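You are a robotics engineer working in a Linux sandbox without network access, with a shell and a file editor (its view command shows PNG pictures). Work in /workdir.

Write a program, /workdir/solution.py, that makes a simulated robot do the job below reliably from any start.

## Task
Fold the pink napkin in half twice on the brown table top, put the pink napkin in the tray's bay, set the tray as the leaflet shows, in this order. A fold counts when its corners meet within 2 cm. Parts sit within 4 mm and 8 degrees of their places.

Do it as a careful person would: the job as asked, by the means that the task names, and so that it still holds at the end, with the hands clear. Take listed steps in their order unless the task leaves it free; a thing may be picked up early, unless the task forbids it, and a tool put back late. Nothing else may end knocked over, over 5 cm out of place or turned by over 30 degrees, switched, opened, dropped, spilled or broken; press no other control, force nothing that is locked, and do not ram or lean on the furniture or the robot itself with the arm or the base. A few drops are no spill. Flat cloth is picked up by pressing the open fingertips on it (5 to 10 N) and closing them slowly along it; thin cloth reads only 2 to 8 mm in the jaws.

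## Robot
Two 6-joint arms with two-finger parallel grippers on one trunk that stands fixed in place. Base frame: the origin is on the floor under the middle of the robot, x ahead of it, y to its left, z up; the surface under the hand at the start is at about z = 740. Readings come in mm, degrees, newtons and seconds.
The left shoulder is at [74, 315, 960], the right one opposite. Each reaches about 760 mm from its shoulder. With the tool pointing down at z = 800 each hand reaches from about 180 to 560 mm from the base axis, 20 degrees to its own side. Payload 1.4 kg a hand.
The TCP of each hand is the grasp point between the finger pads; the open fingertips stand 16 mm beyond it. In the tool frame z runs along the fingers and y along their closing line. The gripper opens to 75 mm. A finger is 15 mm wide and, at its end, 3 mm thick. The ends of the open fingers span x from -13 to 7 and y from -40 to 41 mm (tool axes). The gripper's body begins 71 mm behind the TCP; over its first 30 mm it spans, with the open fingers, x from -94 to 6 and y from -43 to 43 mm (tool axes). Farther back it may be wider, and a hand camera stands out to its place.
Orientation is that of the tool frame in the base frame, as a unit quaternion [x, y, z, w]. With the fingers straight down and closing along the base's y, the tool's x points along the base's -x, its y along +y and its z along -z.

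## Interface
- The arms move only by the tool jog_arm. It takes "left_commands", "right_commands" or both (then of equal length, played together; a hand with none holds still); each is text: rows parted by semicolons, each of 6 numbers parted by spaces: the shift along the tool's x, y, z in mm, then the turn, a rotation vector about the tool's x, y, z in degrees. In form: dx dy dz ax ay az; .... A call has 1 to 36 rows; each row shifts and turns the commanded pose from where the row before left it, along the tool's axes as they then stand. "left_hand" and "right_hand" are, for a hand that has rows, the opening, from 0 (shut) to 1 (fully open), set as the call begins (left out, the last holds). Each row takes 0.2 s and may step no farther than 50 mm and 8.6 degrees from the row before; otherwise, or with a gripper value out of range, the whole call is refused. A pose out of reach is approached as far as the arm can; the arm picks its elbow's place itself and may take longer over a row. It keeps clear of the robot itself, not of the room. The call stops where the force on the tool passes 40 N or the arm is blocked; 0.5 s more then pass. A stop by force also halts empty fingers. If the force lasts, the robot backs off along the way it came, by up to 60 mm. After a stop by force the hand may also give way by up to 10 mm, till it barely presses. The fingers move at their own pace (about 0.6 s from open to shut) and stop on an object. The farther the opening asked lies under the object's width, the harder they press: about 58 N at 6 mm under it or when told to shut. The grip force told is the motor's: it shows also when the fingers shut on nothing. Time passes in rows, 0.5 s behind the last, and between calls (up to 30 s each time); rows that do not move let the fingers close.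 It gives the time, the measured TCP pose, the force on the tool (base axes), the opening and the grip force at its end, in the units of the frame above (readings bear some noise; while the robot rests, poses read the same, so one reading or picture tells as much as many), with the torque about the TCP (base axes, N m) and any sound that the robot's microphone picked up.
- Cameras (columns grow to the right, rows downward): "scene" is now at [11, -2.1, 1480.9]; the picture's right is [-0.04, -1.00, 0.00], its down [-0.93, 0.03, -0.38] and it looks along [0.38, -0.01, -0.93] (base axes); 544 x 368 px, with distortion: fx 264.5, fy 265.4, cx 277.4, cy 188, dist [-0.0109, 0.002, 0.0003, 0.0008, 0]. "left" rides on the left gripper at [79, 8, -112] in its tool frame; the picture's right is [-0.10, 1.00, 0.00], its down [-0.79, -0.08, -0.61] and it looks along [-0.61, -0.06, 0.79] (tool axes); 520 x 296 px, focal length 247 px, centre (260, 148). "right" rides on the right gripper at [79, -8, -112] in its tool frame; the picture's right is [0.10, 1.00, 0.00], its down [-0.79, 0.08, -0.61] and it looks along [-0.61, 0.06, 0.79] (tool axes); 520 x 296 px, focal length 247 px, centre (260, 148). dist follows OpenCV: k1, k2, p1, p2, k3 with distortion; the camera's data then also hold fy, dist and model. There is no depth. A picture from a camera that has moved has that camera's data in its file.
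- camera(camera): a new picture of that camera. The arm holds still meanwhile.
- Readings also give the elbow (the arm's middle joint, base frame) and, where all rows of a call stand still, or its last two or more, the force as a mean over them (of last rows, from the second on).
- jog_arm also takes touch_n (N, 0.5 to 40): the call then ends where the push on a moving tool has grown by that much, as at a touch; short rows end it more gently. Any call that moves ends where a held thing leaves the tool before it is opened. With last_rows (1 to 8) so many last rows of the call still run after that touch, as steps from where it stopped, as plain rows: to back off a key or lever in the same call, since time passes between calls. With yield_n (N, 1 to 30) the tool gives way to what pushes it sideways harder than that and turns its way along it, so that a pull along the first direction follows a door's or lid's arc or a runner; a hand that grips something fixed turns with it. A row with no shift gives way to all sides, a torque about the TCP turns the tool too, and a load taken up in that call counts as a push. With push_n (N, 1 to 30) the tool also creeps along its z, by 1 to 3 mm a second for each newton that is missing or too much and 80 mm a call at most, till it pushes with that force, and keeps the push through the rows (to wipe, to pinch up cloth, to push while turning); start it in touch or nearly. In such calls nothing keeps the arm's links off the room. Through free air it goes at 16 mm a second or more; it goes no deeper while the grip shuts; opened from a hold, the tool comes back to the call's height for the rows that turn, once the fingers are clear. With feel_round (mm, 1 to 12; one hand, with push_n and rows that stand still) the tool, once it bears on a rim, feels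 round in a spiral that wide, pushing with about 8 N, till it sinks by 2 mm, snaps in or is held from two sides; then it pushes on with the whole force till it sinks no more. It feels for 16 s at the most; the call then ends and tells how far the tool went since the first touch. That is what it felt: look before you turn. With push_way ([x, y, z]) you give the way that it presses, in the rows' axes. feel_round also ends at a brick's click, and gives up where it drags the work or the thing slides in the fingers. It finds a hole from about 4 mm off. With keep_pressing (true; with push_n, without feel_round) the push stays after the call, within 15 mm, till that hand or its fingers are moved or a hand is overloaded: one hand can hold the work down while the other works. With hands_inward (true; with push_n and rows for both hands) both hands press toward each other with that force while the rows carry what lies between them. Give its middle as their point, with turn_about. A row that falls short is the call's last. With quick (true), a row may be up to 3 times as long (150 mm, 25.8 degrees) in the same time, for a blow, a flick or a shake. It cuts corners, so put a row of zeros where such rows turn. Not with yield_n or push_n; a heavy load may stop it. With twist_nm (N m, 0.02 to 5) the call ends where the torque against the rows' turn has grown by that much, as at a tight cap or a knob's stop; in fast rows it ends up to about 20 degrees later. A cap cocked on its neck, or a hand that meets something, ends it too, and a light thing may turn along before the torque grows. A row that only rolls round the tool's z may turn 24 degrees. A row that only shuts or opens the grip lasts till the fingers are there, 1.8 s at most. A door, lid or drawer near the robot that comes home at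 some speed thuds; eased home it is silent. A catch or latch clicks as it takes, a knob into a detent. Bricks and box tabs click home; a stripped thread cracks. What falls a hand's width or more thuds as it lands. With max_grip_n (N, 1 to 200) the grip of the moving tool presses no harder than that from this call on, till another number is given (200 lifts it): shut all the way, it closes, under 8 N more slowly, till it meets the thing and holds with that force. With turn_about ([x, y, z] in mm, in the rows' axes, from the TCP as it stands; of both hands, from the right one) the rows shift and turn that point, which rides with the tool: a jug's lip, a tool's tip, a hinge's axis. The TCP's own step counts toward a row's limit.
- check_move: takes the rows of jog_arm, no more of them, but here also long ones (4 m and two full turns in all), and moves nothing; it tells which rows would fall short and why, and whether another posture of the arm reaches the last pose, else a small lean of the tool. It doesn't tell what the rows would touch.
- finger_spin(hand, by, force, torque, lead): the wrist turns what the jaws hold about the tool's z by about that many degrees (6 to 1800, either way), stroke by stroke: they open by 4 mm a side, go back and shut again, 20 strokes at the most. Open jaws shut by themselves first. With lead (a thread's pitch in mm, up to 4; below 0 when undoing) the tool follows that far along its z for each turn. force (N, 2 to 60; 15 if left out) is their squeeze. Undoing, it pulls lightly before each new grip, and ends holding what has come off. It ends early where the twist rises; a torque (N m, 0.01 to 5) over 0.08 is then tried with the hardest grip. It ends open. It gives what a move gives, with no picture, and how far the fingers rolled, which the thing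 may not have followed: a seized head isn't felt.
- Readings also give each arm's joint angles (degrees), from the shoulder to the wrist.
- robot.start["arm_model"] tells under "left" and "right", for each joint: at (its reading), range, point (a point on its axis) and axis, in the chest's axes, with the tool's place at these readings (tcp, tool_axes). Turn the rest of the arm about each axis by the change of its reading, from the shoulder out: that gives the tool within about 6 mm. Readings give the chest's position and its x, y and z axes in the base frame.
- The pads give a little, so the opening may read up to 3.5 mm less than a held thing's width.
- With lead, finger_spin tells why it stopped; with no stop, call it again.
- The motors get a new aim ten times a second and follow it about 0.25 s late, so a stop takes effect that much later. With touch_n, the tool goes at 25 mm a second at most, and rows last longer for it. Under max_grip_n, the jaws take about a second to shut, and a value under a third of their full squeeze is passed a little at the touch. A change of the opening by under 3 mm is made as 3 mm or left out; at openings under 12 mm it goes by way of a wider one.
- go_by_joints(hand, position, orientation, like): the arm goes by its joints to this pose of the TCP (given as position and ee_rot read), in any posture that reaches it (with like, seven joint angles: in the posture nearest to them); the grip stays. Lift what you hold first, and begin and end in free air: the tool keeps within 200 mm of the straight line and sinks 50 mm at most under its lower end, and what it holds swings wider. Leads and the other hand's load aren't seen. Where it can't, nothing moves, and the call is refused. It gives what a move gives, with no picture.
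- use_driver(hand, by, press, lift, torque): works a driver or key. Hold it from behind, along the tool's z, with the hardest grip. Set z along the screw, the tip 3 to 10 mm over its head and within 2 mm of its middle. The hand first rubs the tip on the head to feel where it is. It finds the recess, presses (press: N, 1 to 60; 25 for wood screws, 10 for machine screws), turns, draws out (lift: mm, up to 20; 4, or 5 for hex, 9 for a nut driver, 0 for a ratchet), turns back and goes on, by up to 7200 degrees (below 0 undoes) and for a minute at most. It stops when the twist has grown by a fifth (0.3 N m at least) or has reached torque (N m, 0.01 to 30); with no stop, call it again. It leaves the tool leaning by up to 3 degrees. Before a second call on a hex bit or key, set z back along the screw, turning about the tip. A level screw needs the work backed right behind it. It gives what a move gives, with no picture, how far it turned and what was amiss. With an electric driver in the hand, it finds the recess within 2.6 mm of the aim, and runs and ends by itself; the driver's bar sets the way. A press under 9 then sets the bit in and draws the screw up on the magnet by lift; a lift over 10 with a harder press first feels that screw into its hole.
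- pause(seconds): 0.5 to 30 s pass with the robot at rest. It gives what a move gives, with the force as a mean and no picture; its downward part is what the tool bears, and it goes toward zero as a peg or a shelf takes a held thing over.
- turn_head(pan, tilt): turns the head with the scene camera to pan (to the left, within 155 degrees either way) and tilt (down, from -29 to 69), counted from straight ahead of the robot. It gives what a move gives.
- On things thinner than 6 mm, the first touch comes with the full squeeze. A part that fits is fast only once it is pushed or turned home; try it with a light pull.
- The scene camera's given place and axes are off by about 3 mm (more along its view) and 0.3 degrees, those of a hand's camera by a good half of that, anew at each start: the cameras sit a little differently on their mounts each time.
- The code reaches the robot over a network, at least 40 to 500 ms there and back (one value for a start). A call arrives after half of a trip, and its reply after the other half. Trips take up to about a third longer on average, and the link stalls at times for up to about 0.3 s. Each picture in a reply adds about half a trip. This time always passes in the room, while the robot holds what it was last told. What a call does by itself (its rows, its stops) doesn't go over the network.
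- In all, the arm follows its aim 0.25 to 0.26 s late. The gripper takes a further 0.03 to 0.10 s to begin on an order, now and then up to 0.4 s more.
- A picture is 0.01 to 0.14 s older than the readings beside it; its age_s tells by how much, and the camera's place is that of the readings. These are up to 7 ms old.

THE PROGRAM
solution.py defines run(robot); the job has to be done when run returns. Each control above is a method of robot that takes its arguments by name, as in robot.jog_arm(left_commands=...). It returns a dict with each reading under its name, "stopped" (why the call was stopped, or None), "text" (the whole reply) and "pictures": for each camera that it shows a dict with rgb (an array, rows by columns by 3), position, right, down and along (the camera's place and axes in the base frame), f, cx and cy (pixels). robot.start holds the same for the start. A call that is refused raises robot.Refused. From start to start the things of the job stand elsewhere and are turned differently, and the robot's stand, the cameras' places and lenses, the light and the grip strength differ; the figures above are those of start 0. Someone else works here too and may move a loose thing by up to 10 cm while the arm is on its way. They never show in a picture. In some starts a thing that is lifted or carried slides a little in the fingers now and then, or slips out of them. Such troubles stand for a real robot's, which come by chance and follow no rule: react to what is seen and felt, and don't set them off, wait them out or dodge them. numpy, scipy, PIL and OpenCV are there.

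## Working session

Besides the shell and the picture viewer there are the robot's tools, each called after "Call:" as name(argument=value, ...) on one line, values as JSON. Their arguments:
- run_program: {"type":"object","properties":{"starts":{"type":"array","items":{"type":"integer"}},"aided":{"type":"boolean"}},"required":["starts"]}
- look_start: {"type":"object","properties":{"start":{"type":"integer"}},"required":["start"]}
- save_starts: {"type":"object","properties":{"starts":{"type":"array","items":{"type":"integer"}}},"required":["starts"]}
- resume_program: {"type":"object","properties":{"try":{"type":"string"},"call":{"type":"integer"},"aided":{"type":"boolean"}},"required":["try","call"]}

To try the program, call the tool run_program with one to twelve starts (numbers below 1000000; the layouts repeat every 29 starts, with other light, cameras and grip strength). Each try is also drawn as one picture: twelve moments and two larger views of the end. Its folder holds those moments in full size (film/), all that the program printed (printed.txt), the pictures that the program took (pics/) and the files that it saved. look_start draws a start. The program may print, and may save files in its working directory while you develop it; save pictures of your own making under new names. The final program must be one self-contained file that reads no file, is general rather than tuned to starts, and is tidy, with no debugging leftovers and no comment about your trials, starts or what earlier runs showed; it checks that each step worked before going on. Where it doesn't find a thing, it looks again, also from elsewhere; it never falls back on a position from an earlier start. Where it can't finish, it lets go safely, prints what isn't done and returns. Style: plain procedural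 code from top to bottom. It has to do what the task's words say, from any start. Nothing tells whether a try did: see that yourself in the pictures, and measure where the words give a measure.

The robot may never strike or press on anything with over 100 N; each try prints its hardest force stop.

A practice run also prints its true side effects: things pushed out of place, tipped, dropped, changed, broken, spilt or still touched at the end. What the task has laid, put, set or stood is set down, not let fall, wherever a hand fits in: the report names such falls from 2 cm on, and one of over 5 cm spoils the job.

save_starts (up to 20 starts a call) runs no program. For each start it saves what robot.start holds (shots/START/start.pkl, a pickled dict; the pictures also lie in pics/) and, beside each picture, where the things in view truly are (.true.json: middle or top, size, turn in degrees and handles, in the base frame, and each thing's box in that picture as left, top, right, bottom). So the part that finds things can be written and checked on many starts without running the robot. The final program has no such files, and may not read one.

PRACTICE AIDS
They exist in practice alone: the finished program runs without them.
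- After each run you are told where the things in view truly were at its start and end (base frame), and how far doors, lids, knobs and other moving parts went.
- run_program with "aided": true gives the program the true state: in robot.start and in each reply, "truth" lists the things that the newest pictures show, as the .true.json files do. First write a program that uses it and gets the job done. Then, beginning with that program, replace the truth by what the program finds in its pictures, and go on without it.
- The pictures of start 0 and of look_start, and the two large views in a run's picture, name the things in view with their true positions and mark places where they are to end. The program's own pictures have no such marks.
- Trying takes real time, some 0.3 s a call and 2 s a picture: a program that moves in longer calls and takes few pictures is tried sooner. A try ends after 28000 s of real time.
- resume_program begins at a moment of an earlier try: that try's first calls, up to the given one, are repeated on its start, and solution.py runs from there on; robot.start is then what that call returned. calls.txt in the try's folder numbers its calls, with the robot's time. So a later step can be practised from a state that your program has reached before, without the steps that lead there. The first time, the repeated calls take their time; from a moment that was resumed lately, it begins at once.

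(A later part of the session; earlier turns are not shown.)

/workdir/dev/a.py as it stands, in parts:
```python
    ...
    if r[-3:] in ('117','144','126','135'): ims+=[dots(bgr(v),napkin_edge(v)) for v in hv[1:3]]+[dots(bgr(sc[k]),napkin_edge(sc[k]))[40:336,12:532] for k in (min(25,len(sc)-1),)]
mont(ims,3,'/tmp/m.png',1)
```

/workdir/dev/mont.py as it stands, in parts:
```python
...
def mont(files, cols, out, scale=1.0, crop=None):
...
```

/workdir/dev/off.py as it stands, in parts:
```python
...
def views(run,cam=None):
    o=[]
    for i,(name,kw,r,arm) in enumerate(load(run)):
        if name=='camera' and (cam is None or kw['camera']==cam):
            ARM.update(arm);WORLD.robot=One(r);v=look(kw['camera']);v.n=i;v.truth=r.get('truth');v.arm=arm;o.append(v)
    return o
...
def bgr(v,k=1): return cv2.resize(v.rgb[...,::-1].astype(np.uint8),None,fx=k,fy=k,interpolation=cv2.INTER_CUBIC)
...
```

```bash
cd /workdir/runs; for s in 0 148 160 18 20 2 155 146; do echo "== $s"; awk '/CHECKPOINT 7/{f=1} /CHECKPOINT 8/{f=0} f' 069_start$s/dbg.txt | grep -v 'lags\|run up\|survey\|load\|AIM' | cut -c1-130 | head -36; done; grep -A3 "lags" 069_start150/dbg.txt | grep -A2 '#540' | head
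```

```text
== 0
#456 t984 CHECKPOINT 7
#459 t990 plan left rose h59 p83 w29 301,576 to 295,86 room 15
#462 t995 confirm 0.74 [-0.4  1.4  0.1]
#476 t1015 gripped 4.3 of 5.4
#491 t1044 left rose 0.91 -1,1,0 true -2,0,0 t83
#494 t1049 plan right rose h104 p65 w46 384,36 to 501,-257 room 17
#496 t1055 confirm 0.54 [-7.5  2.1 -0. ]
#511 t1076 gripped 29.9 of 22.3
#511 t1076 MISHAP the fingers have missed the rose
#525 t1110 7 bl 64/0 !!10 | fl 84/50 6 | fl 79/58 5 | ro_ 71/62 1
#526 t1110 plan right rose h104 p65 w46 382,38 to 501,-257 room 17
#529 t1120 confirm 0.63 [-4.8  2.2 -0. ]
#544 t1141 gripped 29.9 of 22.3
#544 t1141 MISHAP the fingers have missed the rose
#576 t1213 7 bl 70/0 !!570 | fl 80/44 6 | fl 75/41 5 | ro_ 60/54 2
#577 t1213 plan right rose h104 p65 w46 381,40 to 500,-256 room 19
#579 t1248 confirm 0.51 [-3.1  1.6 -0.1]
#583 t1256 gripped 30.2 of 22.3
#583 t1256 MISHAP the fingers have missed the rose
#597 t1291 7 bl 70/0 !!570 | fl 80/44 6 | fl 75/41 5 | ro_ 71/61 1
#598 t1291 plan right rose h106 p55 w50 383,40 to 501,-256 room 13
#600 t1299 confirm 0.60 [-5.6  0.9 -0.1]
#613 t1318 gripped 30.6 of 26.7
#617 t1330   holder right nan [ 0.  -0.6 -0.1]
#623 t1341   watch 0.94 [ 8.4 -3.4 10.2]
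#623 t1341   holder left 0.77 [-1.9 -4.3 -0.2]
#659 t1387 D low 70[4,1]
#660 t1394 D wob 69[3,2]
#664 t1400   watch 0.93 [ 5.3 -3.   8.1]
#664 t1400   holder left 0.84 [ 1.7 -0.8  1. ]
#701 t1450 D low 69[1,-1]
#702 t1457 D wob 69[0,-2]
#706 t1462   watch 0.96 [ 6.9 -2.2  7.8]
#706 t1462   holder left 0.85 [ 1.2 -1.1 -0.1]
#741 t1507 D low 69[0,-2]
#742 t1514 D wob 69[-1,0]
== 148
#483 t930 CHECKPOINT 7
#486 t936 plan left rose h59 p83 w29 488,482 to 366,53 room 15
#488 t941 confirm 0.66 [ 1.5 -0.4  0.1]
#499 t955 gripped 4.3 of 5.4
#517 t987 left rose 0.79 -4,8,0 true -5,8,0 t83
#520 t993 plan right rose h106 p55 w50 415,-30 to 448,-311 room 12
#522 t1001 confirm 0.64 [-10.6  -1.1  -0.1]
#530 t1013 gripped 29.9 of 26.7
#533 t1023   holder right nan [ -2.  -10.4  -1.5]
#539 t1033   watch 0.88 [ 9.9  0.8 12.7]
#539 t1033   holder left 0.92 [-2.6 -3.4 -1.7]
#546 t1046 D low 0[6,2]
#547 t1052 D wob 0[0,0]
#551 t1055   watch 0.75 [8.5 4.1 0.8]
#551 t1055   holder left 0.91 [ 3.1 -6.2  9.9]
  2.1]
#588 t1097 D low 77[0,1]
#593 t1104 left rose 0.60 3,-9,6 true 4,-3,10 t3
== 160
#618 t1296 CHECKPOINT 7
#621 t1303 plan left rose h59 p83 w29 529,418 to 270,-51 room 16
#623 t1310 confirm 0.77 [-4.6  2.3 -0.4]
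#633 t1325 gripped 4.3 of 5.4
#650 t1353 left rose 0.65 -1,1,0 true -10,7,0 t83
#653 t1360 plan right rose h106 p55 w50 360,-101 to 459,-369 room 12
#655 t1366 confirm 0.64 [-9.   2.7  0.2]
#665 t1381 gripped 30.4 of 26.7
#669 t1393   holder right nan [ 2.7 -4.4  4.6]
#674 t1402   watch 0.82 [13.5  1.5  6. ]
#674 t1402   holder left 0.90 [-0.9 -1.2 -1.1]
#709 t1450 D low 68[2,0]
#710 t1456 D wob 68[1,0]
#714 t1462   watch 0.73 [ 8.3  5.2 -3.5]
#714 t1462   holder left 0.80 [ 3.9 -4.8  7.8]
#724 t1479 D low 7[5,-1]
#725 t1486 D wob 11[-8,2]
#752 t1517 D low 76[-3,2]
#757 t1525 left rose 0.56 3,-3,4 true -5,3,10 t0
== 18
#397 t889 CHECKPOINT 7
#400 t895 plan left rose h22 p113 w18 589,369 to 377,28 room 4
#403 t902 confirm 0.75 [ 2.7  3.2 -1. ]
#412 t918 gripped 4.0 of 5.4
#415 t926 STOPPED stopped in row 25 (left hand): the held thing left the tool; the commanded pose is now the measured one {}
#415 t926 MISHAP the rose has slipped out
#429 t960 7 bl 71/0 5 | fl 76/77 7 | fl 73/45 3 | ro_ 69/65 3
#430 t960 plan left rose h56 p98 w29 455,85 to 377,28 room 12
#432 t969 confirm 0.79 [ 2.7 -0.9  0.5]
#442 t985 gripped 4.2 of 5.4
#455 t1005 left rose 0.74 2,1,0 true -2,6,0 t83
#458 t1012 plan right rose h106 p55 w50 432,-61 to 600,-363 room 15
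#460 t1017 confirm 0.53 [-6.8  6.3 -0.1]
#471 t1035 gripped 30.7 of 26.7
#475 t1046   holder right nan [ 0.  0. -0.]
#481 t1057   watch 0.75 [ 1.6  0.1 -0.1]
#481 t1057   holder left 0.68 [ 0.6 -5.4 10.9]
  1.1  2.9]
#517 t1105 D low 78[1,-1]
#522 t1113 left rose 0.59 4,-3,7 true 2,-1,10 t3
== 20
#426 t875 CHECKPOINT 7
#429 t882 plan left rose h59 p83 w18 392,416 to 295,26 room 6
#431 t889 confirm 0.74 [ 0.5 -6.2  0.2]
#442 t905 gripped 4.6 of 5.4
#455 t927 left rose 0.88 -2,0,0 true -4,4,0 t83
#458 t933 plan right rose h104 p65 w46 381,-27 to 556,-317 room 17
#460 t938 confirm 0.55 [-6.8  0.7  0. ]
#471 t954 gripped 29.9 of 22.3
#471 t954 MISHAP the fingers have missed the rose
#485 t988 7 bl 69/0 !!10 | fl 78/55 2 | fl 77/54 2 | ro_ 69/62 4
#486 t988 plan right rose h106 p55 w50 378,-29 to 556,-318 room 19
#488 t996 confirm 0.43 [-5.   0.3 -0.2]
#495 t1007 gripped 30.1 of 26.7
#499 t1020   holder right nan [ 0.2 -2.5  0.2]
#505 t1030   watch 0.69 [ 1.2 -1.2 -0. ]
#505 t1030   holder left 0.82 [-1.4 -7.4  8.8]
  2.6]
#542 t1077 D low 78[-3,3]
#547 t1084 left rose 0.55 3,-6,3 true -4,4,10 t3
== 2
#409 t826 CHECKPOINT 7
#412 t833 plan left rose h69 p68 w18 466,409 to 374,-147 room 3
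#414 t838 confirm 0.60 [-3.   2.2 -0.3]
#426 t853 gripped 4.0 of 5.4
#442 t883 left rose 0.64 1,2,0 true -3,3,0 t83
#445 t889 plan right rose h106 p55 w50 319,-57 to 551,-412 room 17
#447 t897 confirm 0.70 [-2.5  4.3  0.3]
#458 t911 gripped 29.8 of 26.7
#462 t925   holder right nan [ 2.1 -3.7  3.7]
#467 t935   watch 0.90 [-1.7  1.4 -7.6]
#467 t935   holder left 0.75 [ 5.  -3.8 15.4]
#507 t979 D low 79[3,1]
#512 t986 left rose 0.61 1,-6,9 true 1,-3,10 t3
== 155
#507 t1070 CHECKPOINT 7
#510 t1075 plan left rose h69 p68 w29 351,395 to 374,-195 room 13
#514 t1082 confirm 0.64 [-4.3 -1.7 -1.5]
#527 t1100 gripped 4.1 of 5.4
#544 t1131 left rose 0.77 -1,1,0 true 0,1,0 t83
#547 t1138 plan right rose h106 p55 w50 319,-105 to 551,-459 room 16
#549 t1146 confirm 0.64 [-0.6  1.9  0.2]
#560 t1161 gripped 30.0 of 26.7
#565 t1177   holder right nan [ 0.8 -1.9  1.4]
#570 t1187   watch 0.89 [ 2.3 -0.7  6.7]
#570 t1187   holder left 0.74 [ 2.4  1.5 -1.4]
#606 t1232 D low 67[4,-3]
#607 t1239 D wob 67[1,-1]
#611 t1244   watch 0.83 [-2.1 -0.1 -8.3]
#611 t1244   holder left 0.67 [ 1.3 -1.3 11.9]
  0.6  0.9  2.6  5.1]
#652 t1297 D low 79[2,-1]
#657 t1304 left rose 0.68 2,-3,7 true -1,-4,10 t3
== 146
#468 t926 CHECKPOINT 7
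#471 t932 MISHAP no hand can take the rose
#473 t932 MISHAP no hand can take the rose
#488 t971 7 bl 60/0 4 | fl 82/50 6 | fl 71/61 8 | ro_ 41/47 7
#489 t971 MISHAP no hand can take the rose
#491 t971 MISHAP no hand can take the rose
#506 t1025 7 bl 59/0 4 | fl 83/52 7 | fl 72/61 8 | ro_ 38/48 8
#507 t1025 MISHAP no hand can take the rose
#540 t1057   lags [ 0.   0.2  0.7  1.2  0.5  0.5 -0.1 -0.2 -0.3  0.4  0.1 -0.2  0.2 -0.1  0.1  0.4  0.5  0.   0.2 -0.1  0.2  0.1  0.   0.2 -0.7 -0.5 -0.4 -0.4 -0.4  0.4  2.5  4.7]
#540 t1057 D low 67[2,0]
#541 t1063 D wob 66[2,-2]
#545 t1069   watch 0.74 [3.3 0.1 0.6]
```

View /workdir/runs/069_start150/film.png

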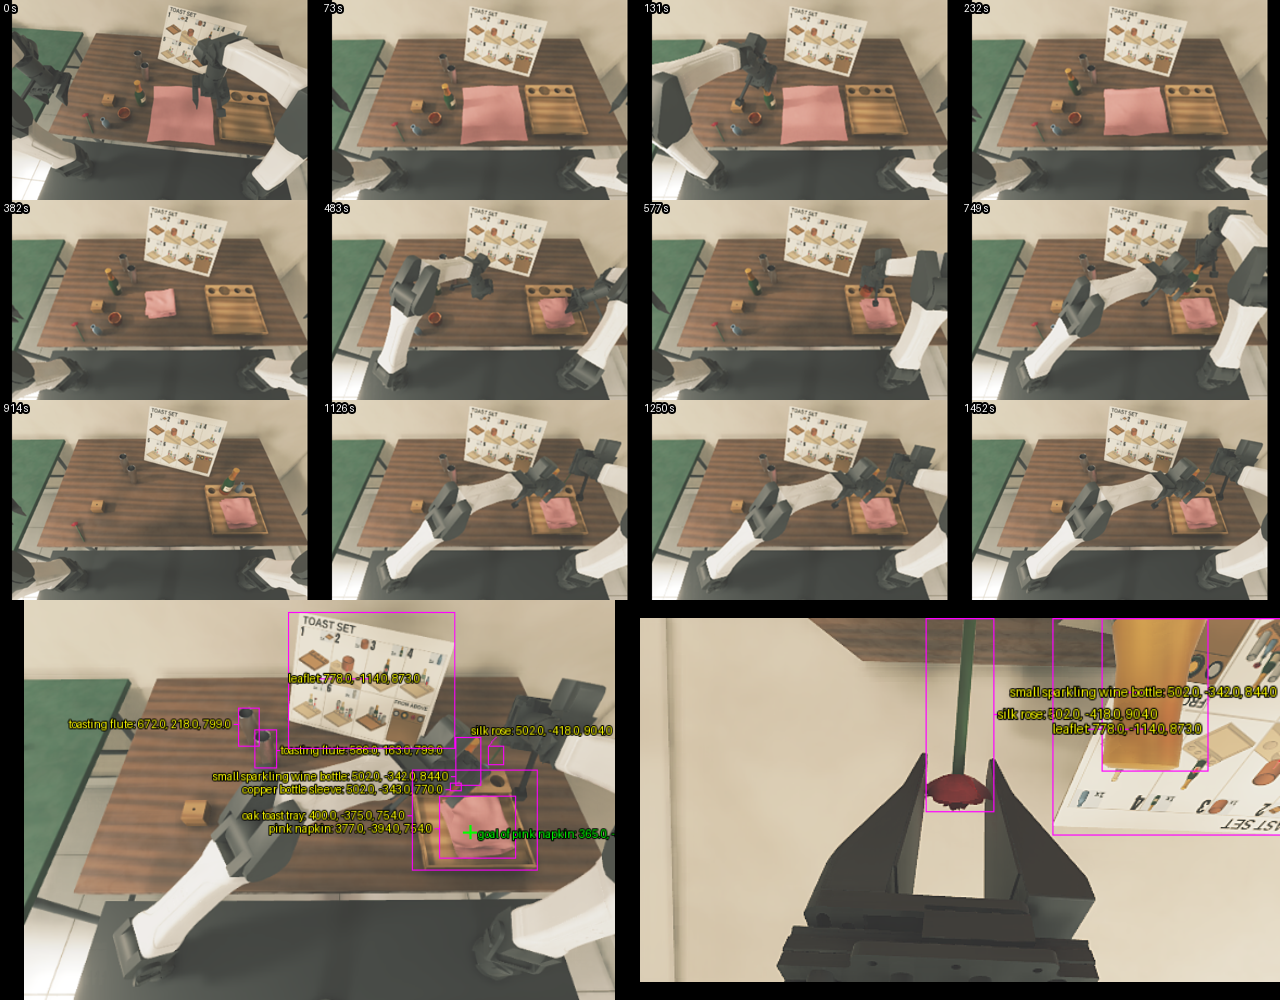

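```bash
cd /workdir/runs; for s in 2 155 18; do echo "== $s"; awk '/CHECKPOINT 8/{f=1} f' 069_start$s/dbg.txt | grep -v 'lags\|run up\|survey' | cut -c1-130 | head -75; done
```

```text
== 2
#512 t986 CHECKPOINT 8
#517 t996 plan left flute h62 p30 w69 412,200 to 400,-103 room 57
#520 t1002 confirm 0.80 [ 6.4 -1.1 -1.7]
#523 t1009 gripped 43.6 of 45.0
#528 t1017   load 0.89 1 [ 1.9 -1.6  0.2] tilt [-0.6  0.5]
#539 t1030 left flute 0.83 2,-2,1 true -2,0,0 t0
#542 t1037 plan right flute h62 p30 w69 399,-106 to 552,-271 room 58
#544 t1042 confirm 0.56 [-0.3  4.7 -2. ]
#549 t1051 gripped 44.0 of 45.0
#555 t1065   load 0.54 1 [-0.5  1.1 -8.3] tilt [-0.3 -1.2]
#555 t1065   hole 0.01 [10.5 -1.4  0. ]
#555 t1065 MISHAP the place for the flute is not to be seen
#560 t1079   load 0.60 1 [4.1 2.1 6.6] tilt [-2.7 -1.2]
#573 t1094 left flute 0.73 1,1,0 true -2,-2,0 t0
#580 t1105 plan right flute h62 p30 w69 398,-104 to 552,-271 room 57
#582 t1111 confirm 0.63 [ 0.7  2.2 -1.1]
#587 t1120 gripped 43.1 of 45.0
#593 t1133   load 0.60 4 [ 0.1 -3.7 -0.6] tilt [-1.3  5.6]
#593 t1133   hole 0.53 [ 1.9 -8.   0. ]
#593 t1133 AIM err 1,-1,-6 t1
#593 t1133 MISHAP the flute has swung too far in the fingers
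#597 t1147   load 0.51 1 [9.1 4.2 8.8] tilt [-5.7 -2.5]
#607 t1161 left flute 0.80 -10,-7,-1 true -14,-10,0 t0
#653 t1322 7 bl 72/0 !!13 | fl 64/36 3 | fl 43/40 3
#654 t1322 plan right flute h62 p30 w69 387,-116 to 552,-271 room 55
#656 t1358 confirm 0.62 [0.6 6.6 0.1]
#659 t1365 gripped 43.1 of 45.0
#664 t1379   load 0.88 1 [ -1.9  -2.1 -13.2] tilt [1.1 0.7]
#664 t1379   hole 0.17 [ 2.8 -8.4  0. ]
#664 t1379 AIM err 0,1,-1 t4
#668 t1384 D touch 0
#673 t1389   load 0.89 1 [ 0.   0.2 -0.4] tilt [ 1.  -0.6]
#673 t1389   hole 0.20 [-0.1  0.5  0. ]
#673 t1389 AIM err 0,1,0 t4
#689 t1408 D low 19[-1,0]
#694 t1415 left flute 0.88 2,-1,3 true 0,-2,0 t0
#694 t1415 CHECKPOINT 9
#697 t1420 plan left flute h62 p30 w69 476,461 to 400,-103 room 50
#699 t1425 confirm 0.81 [ 1.3  3.6 -0.5]
#705 t1435 gripped 44.9 of 45.0
#710 t1451   load 0.87 1 [ 3.1 -1.8  2.2] tilt [-1.2  0.6]
#720 t1463 left flute 0.80 4,-1,1 true -2,0,0 t0
#723 t1469 plan right flute h63 p10 w69 400,-106 to 551,-475 room 60
#725 t1474 confirm 0.58 [-2.   3.8 -1.8]
#728 t1481 gripped 45.0 of 45.0
#735 t1500   load 0.86 1 [-0.1 -0.5  1.9] tilt [ 0.2 -0.3]
#735 t1500   hole 0.09 [ 9.9 14.4  0. ]
#735 t1500 MISHAP the place for the flute is not to be seen
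#740 t1514   load 0.51 1 [5.4 3.4 5.3] tilt [-3.9 -2.3]
#750 t1527 left flute 0.69 -3,-2,-1 true -7,-6,0 t0
#757 t1537 plan right flute h63 p10 w69 393,-108 to 551,-475 room 58
#759 t1544 confirm 0.52 [-0.6  1.4 -0.7]
#763 t1552 gripped 44.9 of 45.0
#767 t1566   load 0.82 1 [-0.8 -0.4  1.6] tilt [ 0.1 -0.1]
#767 t1566   hole 0.08 [ 7.2 14.3  0. ]
#767 t1566 MISHAP the place for the flute is not to be seen
#771 t1580   load 0.56 1 [5.5 3.2 5.3] tilt [-3.8 -2.1]
#781 t1593 left flute 0.73 -1,-2,-1 true -5,-5,0 t0
#801 t1631 7 bl 77/0 !!13 | fl 44/46 1
#802 t1631 plan right flute h63 p10 w69 393,-110 to 551,-475 room 58
#804 t1645 confirm 0.55 [ 0.7  2.7 -0.7]
#808 t1653 gripped 45.2 of 45.0
#814 t1668   load 0.71 1 [-0.2 -0.8  2.1] tilt [0.2 0.1]
#814 t1668   hole 0.11 [ 7.2 -7.8  0. ]
#814 t1668 MISHAP the place for the flute is not to be seen
#818 t1683   load 0.55 1 [5.2 3.  5.9] tilt [-4.1 -2.9]
#828 t1696 left flute 0.81 -6,-5,-1 true -9,-8,0 t0
#835 t1707 plan right flute h63 p10 w69 391,-110 to 551,-475 room 58
#838 t1714 confirm 0.60 [ 0.3  1.  -0.3]
#843 t1722 gripped 45.2 of 45.0
#848 t1738   load 0.81 1 [-1.4 -0.2  2. ] tilt [0.2 0. ]
#848 t1738   hole 0.08 [ 8.1 14.5  0. ]
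#848 t1738 MISHAP the place for the flute is not to be seen
#852 t1751   load 0.50 6 [ 7.6  2.5 -4.7] tilt [-6.7 -2.6]
#862 t1766 left flute 0.70 -3,-4,-1 true -8,-7,0 t0
== 155
#657 t1304 CHECKPOINT 8
#662 t1316 plan left flute h62 p30 w69 498,203 to 400,-150 room 33
#665 t1324 confirm 0.85 [1.2 2.3 0.7]
#668 t1331 gripped 45.5 of 45.0
#672 t1340   load 0.97 1 [1.9 1.1 1.1] tilt [-1.  -0.6]
#682 t1353 left flute 0.88 3,0,3 true 5,-5,0 t0
#685 t1360 plan right flute h62 p30 w69 400,-151 to 551,-318 room 60
#688 t1366 confirm 0.73 [ 1.7 -1.  -4.3]
#692 t1374 gripped 45.1 of 45.0
#696 t1387   load 0.81 1 [-1.1  2.6  3. ] tilt [-0.1 -1.2]
#696 t1387   hole 0.53 [ 0.1 -4.6  0. ]
#696 t1387 AIM err 1,-1,1 t1
#703 t1396 D touch 0
#709 t1402   load 0.86 1 [0.  0.7 0.8] tilt [-0.4  0.4]
#709 t1402   hole 0.57 [0.3 0.2 0. ]
#709 t1402 AIM err 0,1,2 t1
#725 t1426 D low 18[-2,2]
#730 t1433 left flute 0.80 -1,2,2 true 1,-5,0 t0
#730 t1433 CHECKPOINT 9
#733 t1439 plan left flute h62 p30 w69 579,318 to 400,-151 room 56
#736 t1446 confirm 0.81 [ 0.9 -1.2  1. ]
#739 t1453 gripped 45.1 of 45.0
#743 t1462   load 0.92 1 [-0.1 -0.7  1.2] tilt [0.6 0. ]
#752 t1475 left flute 0.88 1,-1,3 true 3,-5,0 t0
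#755 t1482 plan right flute h62 p20 w69 398,-152 to 551,-523 room 61
#757 t1488 confirm 0.60 [-1.1  0.2 -3.5]
#762 t1497 gripped 44.4 of 45.0
#767 t1514   load 0.38 6 [-2.4  3.7 -9.1] tilt [ 1.2 -2.4]
#767 t1514   hole 0.01 [6.8 2.5 0. ]
#767 t1514 MISHAP the place for the flute is not to be seen
#771 t1530   load 0.49 6 [8.1 2.8 8.2] tilt [-4.8 -1.1]
#783 t1548 left flute 0.66 0,2,-1 true 1,-3,0 t0
#790 t1558 plan right flute h62 p20 w69 396,-151 to 551,-523 room 57
#792 t1564 confirm 0.63 [ 0.6  1.5 -0.7]
#799 t1576 gripped 43.7 of 45.0
#802 t1585 STOPPED stopped in row 4 (right hand): the held thing left the tool; the commanded pose is now the measured one {}
#802 t1585 MISHAP the flute has slipped out
#822 t1627 7 bl 78/0 !!11 | fl_ 33/27 !!16
#823 t1627 plan right flute h61 p88 w68 489,-191 to 400,-222 room 19
#825 t1641 confirm 0.34 [-5.1  9.7 -0.5]
#829 t1649 gripped 45.5 of 44.8
#833 t1657   load 0.13 6 [ 0.2  1.7 13.3] tilt [-30.5  56.7]
#845 t1674 left flute 0.30 0,0,0 true 3,1,0 t87
#845 t1674 MISHAP the flute has not stayed where it was put
#859 t1711 7 bl 78/0 !!11 | fl 45/29 !!234
#860 t1711 plan left flute h60 p50 w69 670,527 to 400,-151 room 59
#862 t1720 confirm 0.02 [0. 0. 0.]
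#862 t1720 MISHAP the flute is not where it was
#882 t1765 7 bl 76/0 !!11 | fl 48/10 !!556
#883 t1765 plan right flute h62 p20 w69 426,-721 to 552,-523 room 58
#885 t1777 confirm 0.13 [0. 0. 0.]
#885 t1777 MISHAP the flute is not where it was
== 18
#522 t1113 CHECKPOINT 8
#527 t1125 plan left flute h60 p60 w69 740,270 to 436,-52 room 32
#529 t1132 confirm 0.47 [5.7 0.2 1.1]
#533 t1141 gripped 44.1 of 45.0
#541 t1156   load 0.73 1 [2.4 0.8 8.2] tilt [-1.4  0.1]
#550 t1170 left flute 0.61 0,-3,4 true -2,-2,0 t0
#553 t1178 plan right flute h49 p40 w69 433,-56 to 603,-222 room 43
#555 t1184 confirm 0.58 [-1.8  3.  -4.8]
#558 t1192 gripped 44.1 of 45.0
#562 t1204   load 0.87 1 [ -1.8  -1.1 -12.2] tilt [0.8 0.5]
#562 t1204   hole 0.12 [  2.  -10.6   0. ]
#562 t1204 MISHAP the place for the flute is not to be seen
#566 t1217   load 0.69 1 [ 3.7  1.6 12.3] tilt [-1.9 -1.1]
#576 t1233 left flute 0.79 3,2,-1 true -1,-1,0 t0
#583 t1245 plan right flute h49 p40 w69 436,-52 to 603,-222 room 43
#586 t1253 confirm 0.74 [ 1.7  3.  -0.5]
#590 t1262 gripped 42.8 of 45.0
#596 t1276   load 0.95 1 [-0.6 -1.4  4.2] tilt [-0.4  0.7]
#596 t1276   hole 0.12 [ 2.5 -9.1  0. ]
#596 t1276 MISHAP the place for the flute is not to be seen
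#600 t1288   load 0.77 1 [ 1.3 -0.5 -0.8] tilt [-0.4  0.3]
#610 t1303 left flute 0.69 4,2,-2 true -1,-2,0 t0
#636 t1366 7 bl 59/0 6 | fl 83/48 4 | fl 55/57 2
#637 t1366 plan right flute h49 p40 w69 431,-53 to 603,-222 room 45
#642 t1395 confirm 0.62 [ 3.9  1.4 -2.2]
#646 t1404 gripped 43.3 of 45.0
#650 t1415   load 0.84 1 [-0.9 -3.9  3.4] tilt [-0.  2.]
#650 t1415   hole 0.25 [ 1.9 -9.2  0. ]
#650 t1415 AIM err -1,-1,0 t4
#656 t1424 D touch 1
#659 t1427   load 0.80 1 [-0.1 -0.1  0. ] tilt [0.4 0.1]
#659 t1427   hole 0.31 [-0.2 -1.1  0. ]
#659 t1427 AIM err -2,2,0 t4
#668 t1447 D low -3[0,-2]
#669 t1453 D wob 0[-6,1]
#672 t1457 D low 1[1,-2]
#673 t1464 D wob 0[-5,0]
#677 t1468   load 0.91 1 [-0.2  1.3  0.4] tilt [ 0.4 -0.9]
#677 t1468   hole 0.21 [-0.1  0.6 -0. ]
#677 t1468 AIM err -2,2,0 t5
#685 t1487 D low 1[-2,-2]
#686 t1493 D wob 11[-1,0]
#690 t1498 D low 19[-1,0]
#695 t1506 left flute 0.87 -4,-3,1 true -2,-2,0 t1
#695 t1506 CHECKPOINT 9
#698 t1513 plan left flute h62 p30 w69 492,505 to 436,-52 room 56
#701 t1520 confirm 0.80 [ 0.1  6.4 -2.2]
#704 t1528 gripped 43.9 of 45.0
#712 t1544   load 0.54 1 [  5.4  -0.4 -13. ] tilt [-5.5  3.5]
#721 t1559 left flute 0.81 4,-3,-1 true 1,0,0 t0
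#724 t1566 plan right flute h49 p40 w69 438,-56 to 599,-426 room 40
#727 t1574 confirm 0.68 [ 3.1  7.3 -0.3]
#731 t1583 gripped 43.5 of 45.0
#736 t1598   load 0.75 1 [ 2.1 -3.4  2.4] tilt [-0.4  1.8]
#736 t1598   hole 0.25 [6.9 4.8 0. ]
#736 t1598 AIM err 1,2,-3 t5
#741 t1605 D touch 2
#744 t1609   load 0.88 1 [-1.  -1.5  1.2] tilt [0.3 0.9]
#744 t1609   hole 0.26 [1.1 0.3 0. ]
#744 t1609 AIM err -1,-2,1 t3
#753 t1628 D low -2[0,3]
#754 t1635 D wob 7[-1,-1]
#759 t1641 D low 15[-1,0]
#764 t1648 left flute 0.78 2,-2,2 true 3,-1,0 t0
#764 t1648 CHECKPOINT 10
#764 t1648 NAP10 c0 [ 546 -221  751] x [ 0 -5 12 -1] y [  0 -61 -60 -10] z [ 0 -1 -2 -2] MAX 61.2 top 39.0 [53.5, 53.3]
```

```bash
cd /workdir/dev; cat off.py | head -60; cat mont.py; ls ../runs/069_start2/pics | tail -40 | tr '\n' ' '; sed -n '553,556p;733,736p' ../runs/069_start2/calls.txt | cut -c1-150
```

```text
import sys; sys.path.insert(0,'/workdir/dev')
import lib as L, numpy as np, pickle, cv2, json, copy, time
from lib import *
from mont import mont
from lg import shot, get
np.set_printoptions(precision=1,suppress=True,linewidth=170)
L.dbg=lambda *a: print(*[('%.1f'%x if isinstance(x,float) else x) for x in a])
class One:
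    def __init__(s,r): s.r=r
    def camera(s,camera): return s.r
def load(run): return pickle.load(open(f'/workdir/runs/{run}/log.pkl','rb'))
def views(run,cam=None):
    o=[]
    for i,(name,kw,r,arm) in enumerate(load(run)):
        if name=='camera' and (cam is None or kw['camera']==cam):
            ARM.update(arm);WORLD.robot=One(r);v=look(kw['camera']);v.n=i;v.truth=r.get('truth');v.arm=arm;o.append(v)
    return o
def shotview(s,cam='scene'):
    d,th=shot(s);start_arms(d);WORLD.robot=One(d);return look(cam),th
def bgr(v,k=1): return cv2.resize(v.rgb[...,::-1].astype(np.uint8),None,fx=k,fy=k,interpolation=cv2.INTER_CUBIC)
def dots(im,px,k=1,c=(0,255,0),r=1):
    for p in np.reshape(px,(-1,2)):
        if abs(p).max()<5000: cv2.circle(im,tuple(((p+.5)*k-.5).round().astype(int).tolist()),r,c,-1)
    return im
def world_from_shot(s):
    "truth world of a saved start; hands parked"
    d,th=shot(s);start_arms(d)
    for h in SIDE: ARM[h].joints=joints_for(h,parking_pose(h))
    WORLD.things=[];nap=None
    for t in th:
        kind=t['name'].split()[-1];c=np.array(t.get('centre',t.get('top')))
        if kind in PROFILE: WORLD.things.append(Record(kind=kind,seat=None,shown=0,pose=shift(c)@turn(Z,t['yaw'])@turn(Y,t['tilt'])@shift([0,0,-height_of(kind)/2])))
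        if kind=='tray': WORLD.tray=shift([*c[:2],TABLE])@turn(Z,t['yaw']+90)
        if kind=='napkin': nap=np.array(t['own_corners'])
    lf=[t for t in th if t['name']=='leaflet']
    WORLD.leaflet=shift([*lf[0]['centre'][:2],TABLE])@turn(Z,lf[0]['yaw']+90)@shift([-96,0,0]) if lf else shift([nap[:,0].max()+25,nap[:,1].mean(),TABLE])
    WORLD.table=place_of(WORLD.tray)+[190,325,0]
    return nap
def truth_things(truth):
    o=[]
    for t in truth or []:
        kind=t['name'].split()[-1];c=np.array(t.get('centre',t.get('top')))
        if kind in PROFILE: o.append(Record(kind=kind,c=c,pose=shift(c)@turn(Z,t['yaw'])@turn(Y,t['tilt'])@shift([0,0,-height_of(kind)/2])))
        if kind=='tray': WORLD.tray=shift([*c[:2],TABLE])@turn(Z,t['yaw']+90)
    WORLD.leaflet=shift([900,0,740]);WORLD.things=o
    return o
def draw(v,t,pose,k=2,im=None,c=(0,255,0)):
    im=bgr(v,k) if im is None else im
    p,n,m=seen_outline(v,t,pose)
    return dots(im,project(v,carried(pose,p)),k,c,1) if len(p) else im
def crop(im,v,t,pose,k,size=420):
    c=project(v,carried(pose,np.array([[0,0,height_of(t.kind)/2]])))[0]*k
    return cv2.getRectSubPix(im,(size,size),tuple(c.astype(float)))
import sys, cv2, numpy as np
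def mont(files, cols, out, scale=1.0, crop=None):
    ims=[]
    for f in files:
        im=cv2.imread(f) if isinstance(f,str) else f
        if crop: im=im[crop[1]:crop[3],crop[0]:crop[2]]
        im=cv2.resize(im,None,fx=scale,fy=scale,interpolation=cv2.INTER_CUBIC)
        ims.append(im)
    h=max(i.shape[0] for i in ims); w=max(i.shape[1] for i in ims)
    rows=(len(ims)+cols-1)//cols
    M=np.zeros((rows*h,cols*w,3),np.uint8)
    for k,im in enumerate(ims):
        M[k//cols*h:k//cols*h+im.shape[0],k%cols*w:k%cols*w+im.shape[1]]=im
    cv2.imwrite(out,M)
if __name__=='__main__':
    mont(sys.argv[4:],int(sys.argv[2]),sys.argv[1],float(sys.argv[3]))
865_right.json 865_right.png 875_right.json 875_right.png 881_scene.json 881_scene.png 882_scene.json 882_scene.png 885_right.json 885_right.png 895_right.json 895_right.png 899_right.json 899_right.png 909_right.json 909_right.png 915_scene.json 915_scene.png 917_left.json 917_left.png 919_left.json 919_left.png 921_left.json 921_left.png 923_left.json 923_left.png 925_left.json 925_left.png 927_left.json 927_left.png 930_scene.json 930_scene.png 932_right.json 932_right.png 942_right.json 942_right.png 946_right.json 946_right.png 956_right.json 956_right.png 553 1063.9 s jog_arm
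554 1064.9 s jog_arm
555 1065.0 s camera
556 1067.0 s jog_arm
733 1498.5 s jog_arm
734 1499.5 s jog_arm
735 1499.6 s camera
736 1501.6 s jog_arm
```

```bash
cd /workdir/dev; cat > t40.py <<'E'
from off import *
ims=[]
for run,ns in (('069_start2',(555,593,664,735)),('069_start155',(696,767)),('069_start18',(562,736))):
    vs={v.n:v for v in views(run,'right')}
    for n in ns:
        v=vs[min(vs,key=lambda k:abs(k-n))]; im=bgr(v,1.2); cv2.putText(im,f'{run[9:]} {v.n}',(5,15),0,.5,(0,255,0),1); ims.append(im)
mont(ims,2,'/tmp/m.png')
E
python3 t40.py
```

```text
(no output)
```

View /tmp/m.png

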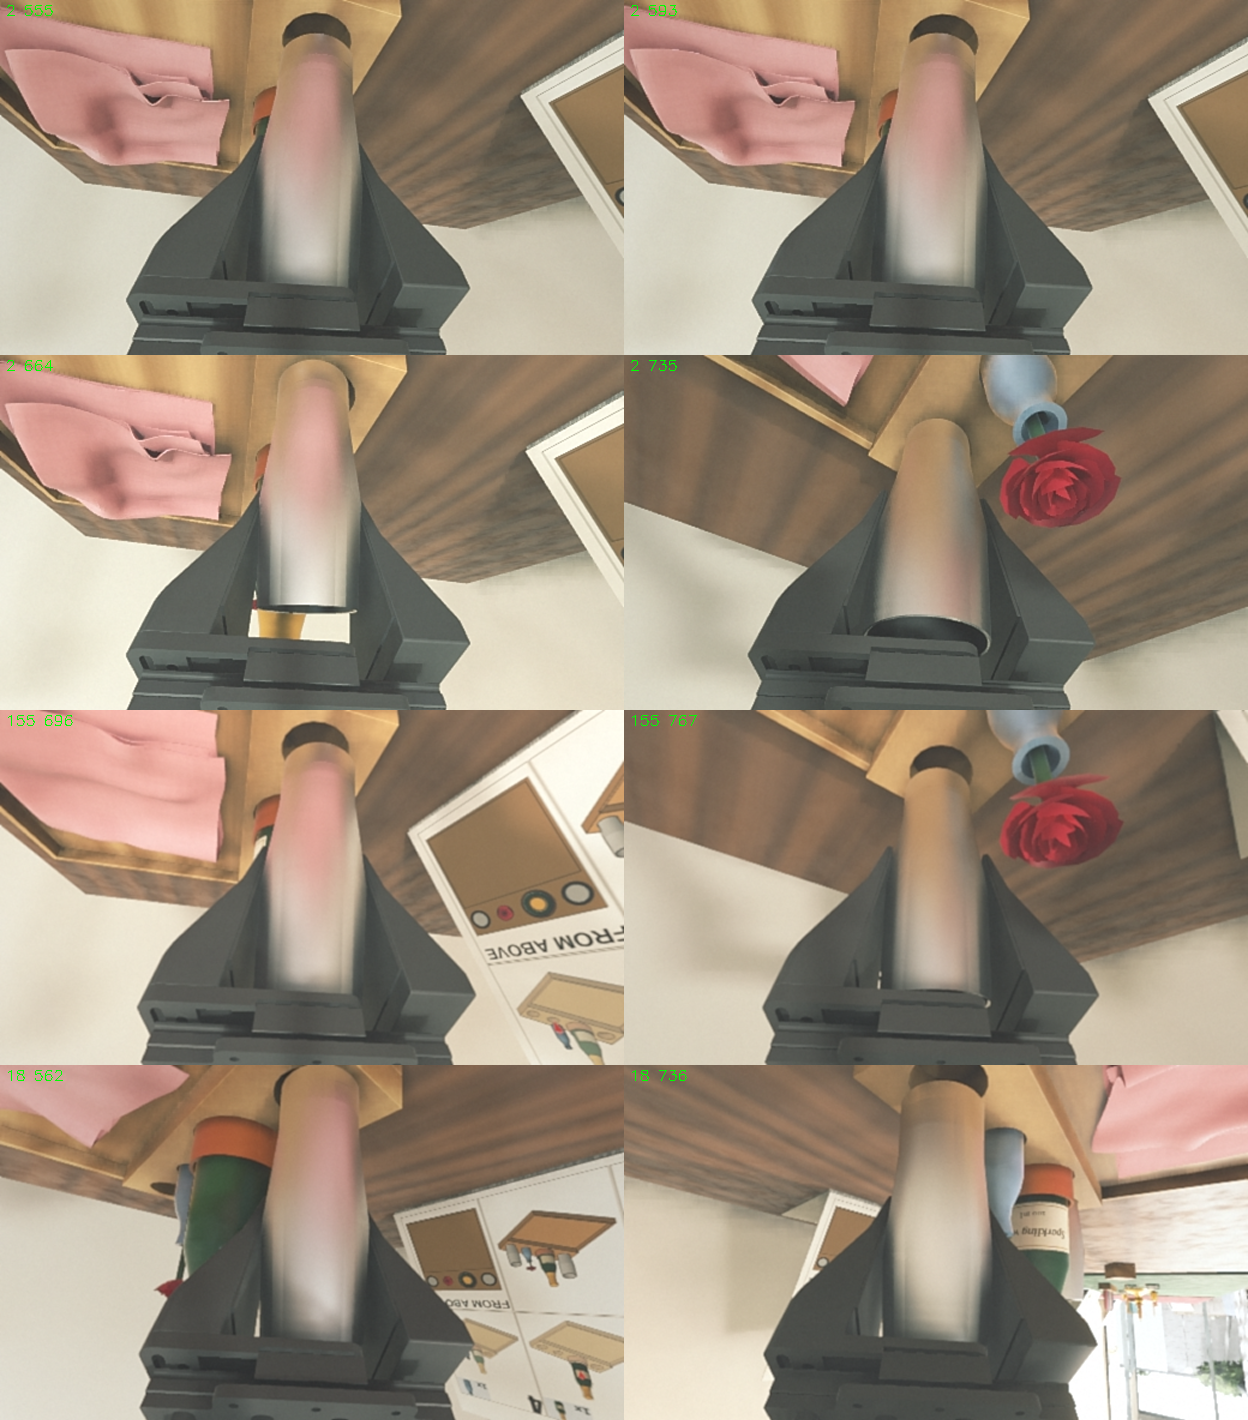

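```bash
cd /workdir/runs; ls -d 06[3-9]* | tr '\n' ' '; echo; for s in 0 146 4; do awk '/CHECKPOINT 2/{f=1} /CHECKPOINT 4/{f=0} f' 069_start$s/dbg.txt | grep -v 'slide\|still' | cut -c1-170; done; cat 069_start4/printed.txt
```

```text
063_start2 063_start20 063_start21 063_start7 064_start11 064_start21 064_start7 065_start11 065_start12 065_start2 065_start21 065_start22 065_start7 066_start116 066_start117 066_start119 066_start121 066_start123 066_start126 066_start130 066_start131 066_start135 066_start138 066_start142 066_start144 067_start116 068_start145 068_start146 068_start148 068_start150 068_start152 068_start155 068_start159 068_start160 068_start164 068_start167 068_start171 068_start173 069_start0 069_start12 069_start146 069_start148 069_start150 069_start155 069_start160 069_start164 069_start18 069_start2 069_start20 069_start4 
#117 t306 CHECKPOINT 2
#117 t306 NAP2 c0 [528 293 742] c3 [-1 -5 -1] c1 [   7 -318    0] c2-c1 [ -3 -10   1] top 14.0 [16.2, 15.8]
#122 t320 strip [379.4 -33.8   2.1] corner [151.4  -0.7] [150.6   2.7   0. ] 318.9 c [160 321 155   3 152  -6 159 316]
#132 t341 crease c0 [527 293 742] c3 [-1 -5 -1] c1 [   9 -318    0] c2-c1 [ -3 -11   0] top 26.0 [1.8, 15.8]
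#141 t366 corner c0 [525 289 742] c3 [ 0 -6 -1] c1 [   6 -304   32] c2-c1 [-7 -7  4] top 38.0 [1.8, 2.2]
#142 t371 roll -75
#144 t379 end [142.4 189.6   0. ] guess [146.4 195.9] c [142 186 144  93 136  88 141 180] holds [-127.7   30.9] [-34.6  29.4]
#145 t383 landed c0 [510 180 742] x [ 0  2 -6  0] y [  0 -60 -66  -7] z [ 0 40 46 -1] MAX 80.7 top 48.0 [1.8, 2.2]
#145 t383 tips -29,-52,10 -116,-65,24 miss 6,-1,4 -5,-5,0
#147 t388 alone c0 [511 181 742] x [ 0  2 -6  0] y [  0 -61 -66  -8] z [ 0 41 46 -1] MAX 80.7 top 48.0 [13.7, 2.2]
#150 t392 CHECKPOINT 3
#150 t392 NAP3 c0 [511 181 742] x [0 7 3 0] y [  0 -22 -18  -8] z [ 0 -1  2 -1] MAX 23.1 top 31.0 [13.7, 24.1]
#156 t405 quarter [450.7  16.6 740. ] 170.8 155.2 var 52 34 10
#171 t437 scooped c0 [511 180 741] x [ 0  9 10  0] y [  0  -5 -21  -8] z [ 0  1 14  0] MAX 27.1 top 33.0 [0.0, 2.2]
#175 t444 dry c0 [505 142 742] x [ 0  3 13  0] y [  0  -7 -28  -4] z [ 0  0  3 -1] MAX 31.0 top 35.0 [0.0, 2.2]
#177 t449 dryoff c0 [505 143 742] x [ 0  3 13  0] y [  0  -7 -28  -5] z [ 0  0  3 -1] MAX 31.0 top 25.0 [0.0, 16.2]
#183 t461 quarter [439.8 -22.2 740. ] 162.5 159.8 var 40 34 10
#196 t495 scooped c0 [505 143 742] x [ 0  4 13 -1] y [  0 -10 -37  -5] z [ 0  1  2 -1] MAX 39.3 top 44.0 [0.0, 2.9]
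#201 t507 there c0 [ 444 -144  750] x [0 1 7 0] y [  0 -11 -35   4] z [ 0  1  3 -1] MAX 39.8 top 50.0 [0.0, 2.9]
#142 t328 CHECKPOINT 2
#142 t328 NAP2 c0 [509 185 742] c3 [-3 -6 -1] c1 [  -3 -319    1] c2-c1 [-4 -9  0] top 15.0 [16.2, 16.2]
#147 t343 strip [ 354.6 -139.1    0.1] corner [149.5  -0.8] [148.5   1.    0. ] 320.9 c [154 323 151   4 147  -4 151 317]
#154 t360 crease c0 [506 187 742] c3 [-3 -6 -1] c1 [  14 -316    1] c2-c1 [ -3 -10   0] top 20.0 [1.6, 16.2]
#166 t386 corner c0 [504 186 742] c3 [-3 -6 -1] c1 [  14 -309   25] c2-c1 [-5 -4  5] top 32.0 [1.6, 2.2]
#167 t390 roll -75
#169 t397 end [139.5 228.6   0. ] guess [144.5 233.1] c [139 227 151 135 146 132 136 221] holds [-128.9   30.7] [-29.8  26.9]
#170 t401 landed c0 [493 101 742] x [ 0 15 10 -2] y [  0 -35 -43  -8] z [ 0 28 40 -1] MAX 59.6 top 42.0 [1.6, 2.2]
#170 t401 tips -26,-37,9 -123,-52,25 miss 6,-1,5 -2,-1,-1
#172 t406 alone c0 [494 101 742] x [ 0 14  9 -3] y [  0 -35 -42  -7] z [ 0 29 41 -1] MAX 59.4 top 43.0 [13.8, 2.2]
#175 t409 CHECKPOINT 3
#175 t409 NAP3 c0 [494 101 742] x [ 0  9 12 -3] y [  0  -4 -10  -7] z [ 0 -1  1 -1] MAX 15.7 top 29.0 [13.8, 24.0]
#181 t421 quarter [427.5 -60.3 740. ] 162.9 156.9 var 52 28 0
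#193 t446 STOPPED stopped in row 4 (right hand): the held thing left the tool; the commanded pose is now the measured one {'right_hand': 0.16}
#193 t446 MISHAP stopped in row 4 (right hand): the held thing left the tool; the commanded pose is now the measured one
#206 t468 quarter [427.5 -51.9 740. ] 162.9 155.3 var 52 28 0
#220 t501 scooped c0 [493 107 742] x [ 0 10 13 -3] y [  0  -4 -10  -7] z [ 0 -1  0 -1] MAX 16.4 top 32.0 [0.0, 3.8]
#224 t506 dry c0 [486  76 742] x [ 0 10 12 -2] y [  0  -6 -14  -8] z [ 0 -1  1 -1] MAX 18.5 top 37.0 [0.0, 3.5]
#226 t511 dryoff c0 [486  76 742] x [ 0 10 13 -2] y [  0  -6 -14  -7] z [ 0 -1  0 -1] MAX 19.1 top 21.0 [0.0, 15.7]
#232 t523 quarter [423.  -91.7 740. ] 162.2 156.7 var 40 34 0
#244 t548 scooped c0 [485  77 742] x [ 0 11 14 -2] y [  0  -5 -12  -7] z [ 0 -1  0 -1] MAX 18.4 top 33.0 [0.0, 2.7]
#249 t561 there c0 [ 394 -232  750] x [ 0  9 11 -1] y [  0  -7 -17  -5] z [ 0  0  1 -1] MAX 20.3 top 43.0 [0.0, 2.4]
#92 t227 CHECKPOINT 2
#92 t227 NAP2 c0 [528 183 741] c3 [ 1 -3  0] c1 [  -4 -316    1] c2-c1 [ -2 -10   0] top 15.0 [16.3, 16.3]
#97 t241 strip [ 365.1 -144.5   -0.9] corner [156.4  -1. ] [155.6   0.8   0. ] 322.6 c [157 330 158  14 156   4 158 327]
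#104 t257 crease c0 [526 182 741] c3 [ 2 -4  0] c1 [  -4 -317    1] c2-c1 [ -3 -10   0] top 25.0 [2.0, 16.3]
#112 t279 corner c0 [525 179 741] c3 [ 2 -4  0] c1 [  -3 -305   27] c2-c1 [-4 -5  4] top 35.0 [1.7, 2.0]
#113 t283 roll -75
#115 t290 end [147.8 229.2   0. ] guess [151.4 240.1] c [147 233 144 150 140 147 149 228] holds [-132.6   32.3] [-29.2  26.8]
#116 t294 landed c0 [515 112 741] x [ 0 -2 -6  2] y [  0 -55 -59  -5] z [ 0 35 42  0] MAX 72.7 top 45.0 [1.7, 2.0]
#116 t294 tips -29,-58,15 -124,-68,27 miss 8,0,6 -6,-3,4
#118 t299 alone c0 [519 114 741] x [ 0  3 -2  1] y [  0 -53 -56  -6] z [ 0 38 45  0] MAX 71.9 top 46.0 [13.9, 2.0]
#121 t302 CHECKPOINT 3
#121 t302 NAP3 c0 [519 114 741] x [0 5 7 1] y [  0 -18 -17  -6] z [0 0 0 0] MAX 18.7 top 26.0 [13.9, 24.1]
#127 t315 quarter [444.2 -52.6 740. ] 161.9 157.3 var 52 28 0
#140 t340 scooped c0 [518 114 741] x [ 0 10  6  1] y [  0 -22 -19  -6] z [0 0 1 0] MAX 24.2 top 29.0 [0.0, 2.4]
#144 t346 dry c0 [515  78 741] x [ 0 10 10  1] y [  0 -29 -28  -7] z [0 0 0 0] MAX 30.7 top 32.0 [0.0, 2.4]
#146 t351 dryoff c0 [514  78 741] x [ 0 11 10  2] y [  0 -29 -27  -7] z [0 0 1 0] MAX 31.0 top 25.0 [0.0, 16.3]
#152 t363 quarter [441.1 -88.8 740. ] 161.3 157.5 var 40 34 0
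#162 t386 scooped c0 [514  78 741] x [ 0 10  8  1] y [  0 -27 -24  -6] z [0 1 5 0] MAX 28.8 top 32.0 [0.0, 2.7]
#167 t398 there c0 [ 538 -241  749] x [ 0 11 12 -1] y [  0 -31 -31   1] z [0 0 6 0] MAX 35.1 top 47.0 [0.0, 2.4]
A mishap: stopped in row 5 (left hand): the held thing left the tool; the commanded pose is now the measured one.
A mishap: the sleeve has slipped out.
A mishap: the bottle has slipped out.
A mishap: the place for the bottle is not to be seen.
A mishap: the right hand finds no way.
A mishap: the right hand finds no way.
A mishap: the right hand finds no way.
Stopped, because the right hand finds no way. Not done: set the bottle, set the vase, set the rose, set the flute, set the flute.
A mishap while letting go: the right hand finds no way.
A mishap while letting go: the right hand finds no way.
A mishap while letting go: the right hand finds no way.
```

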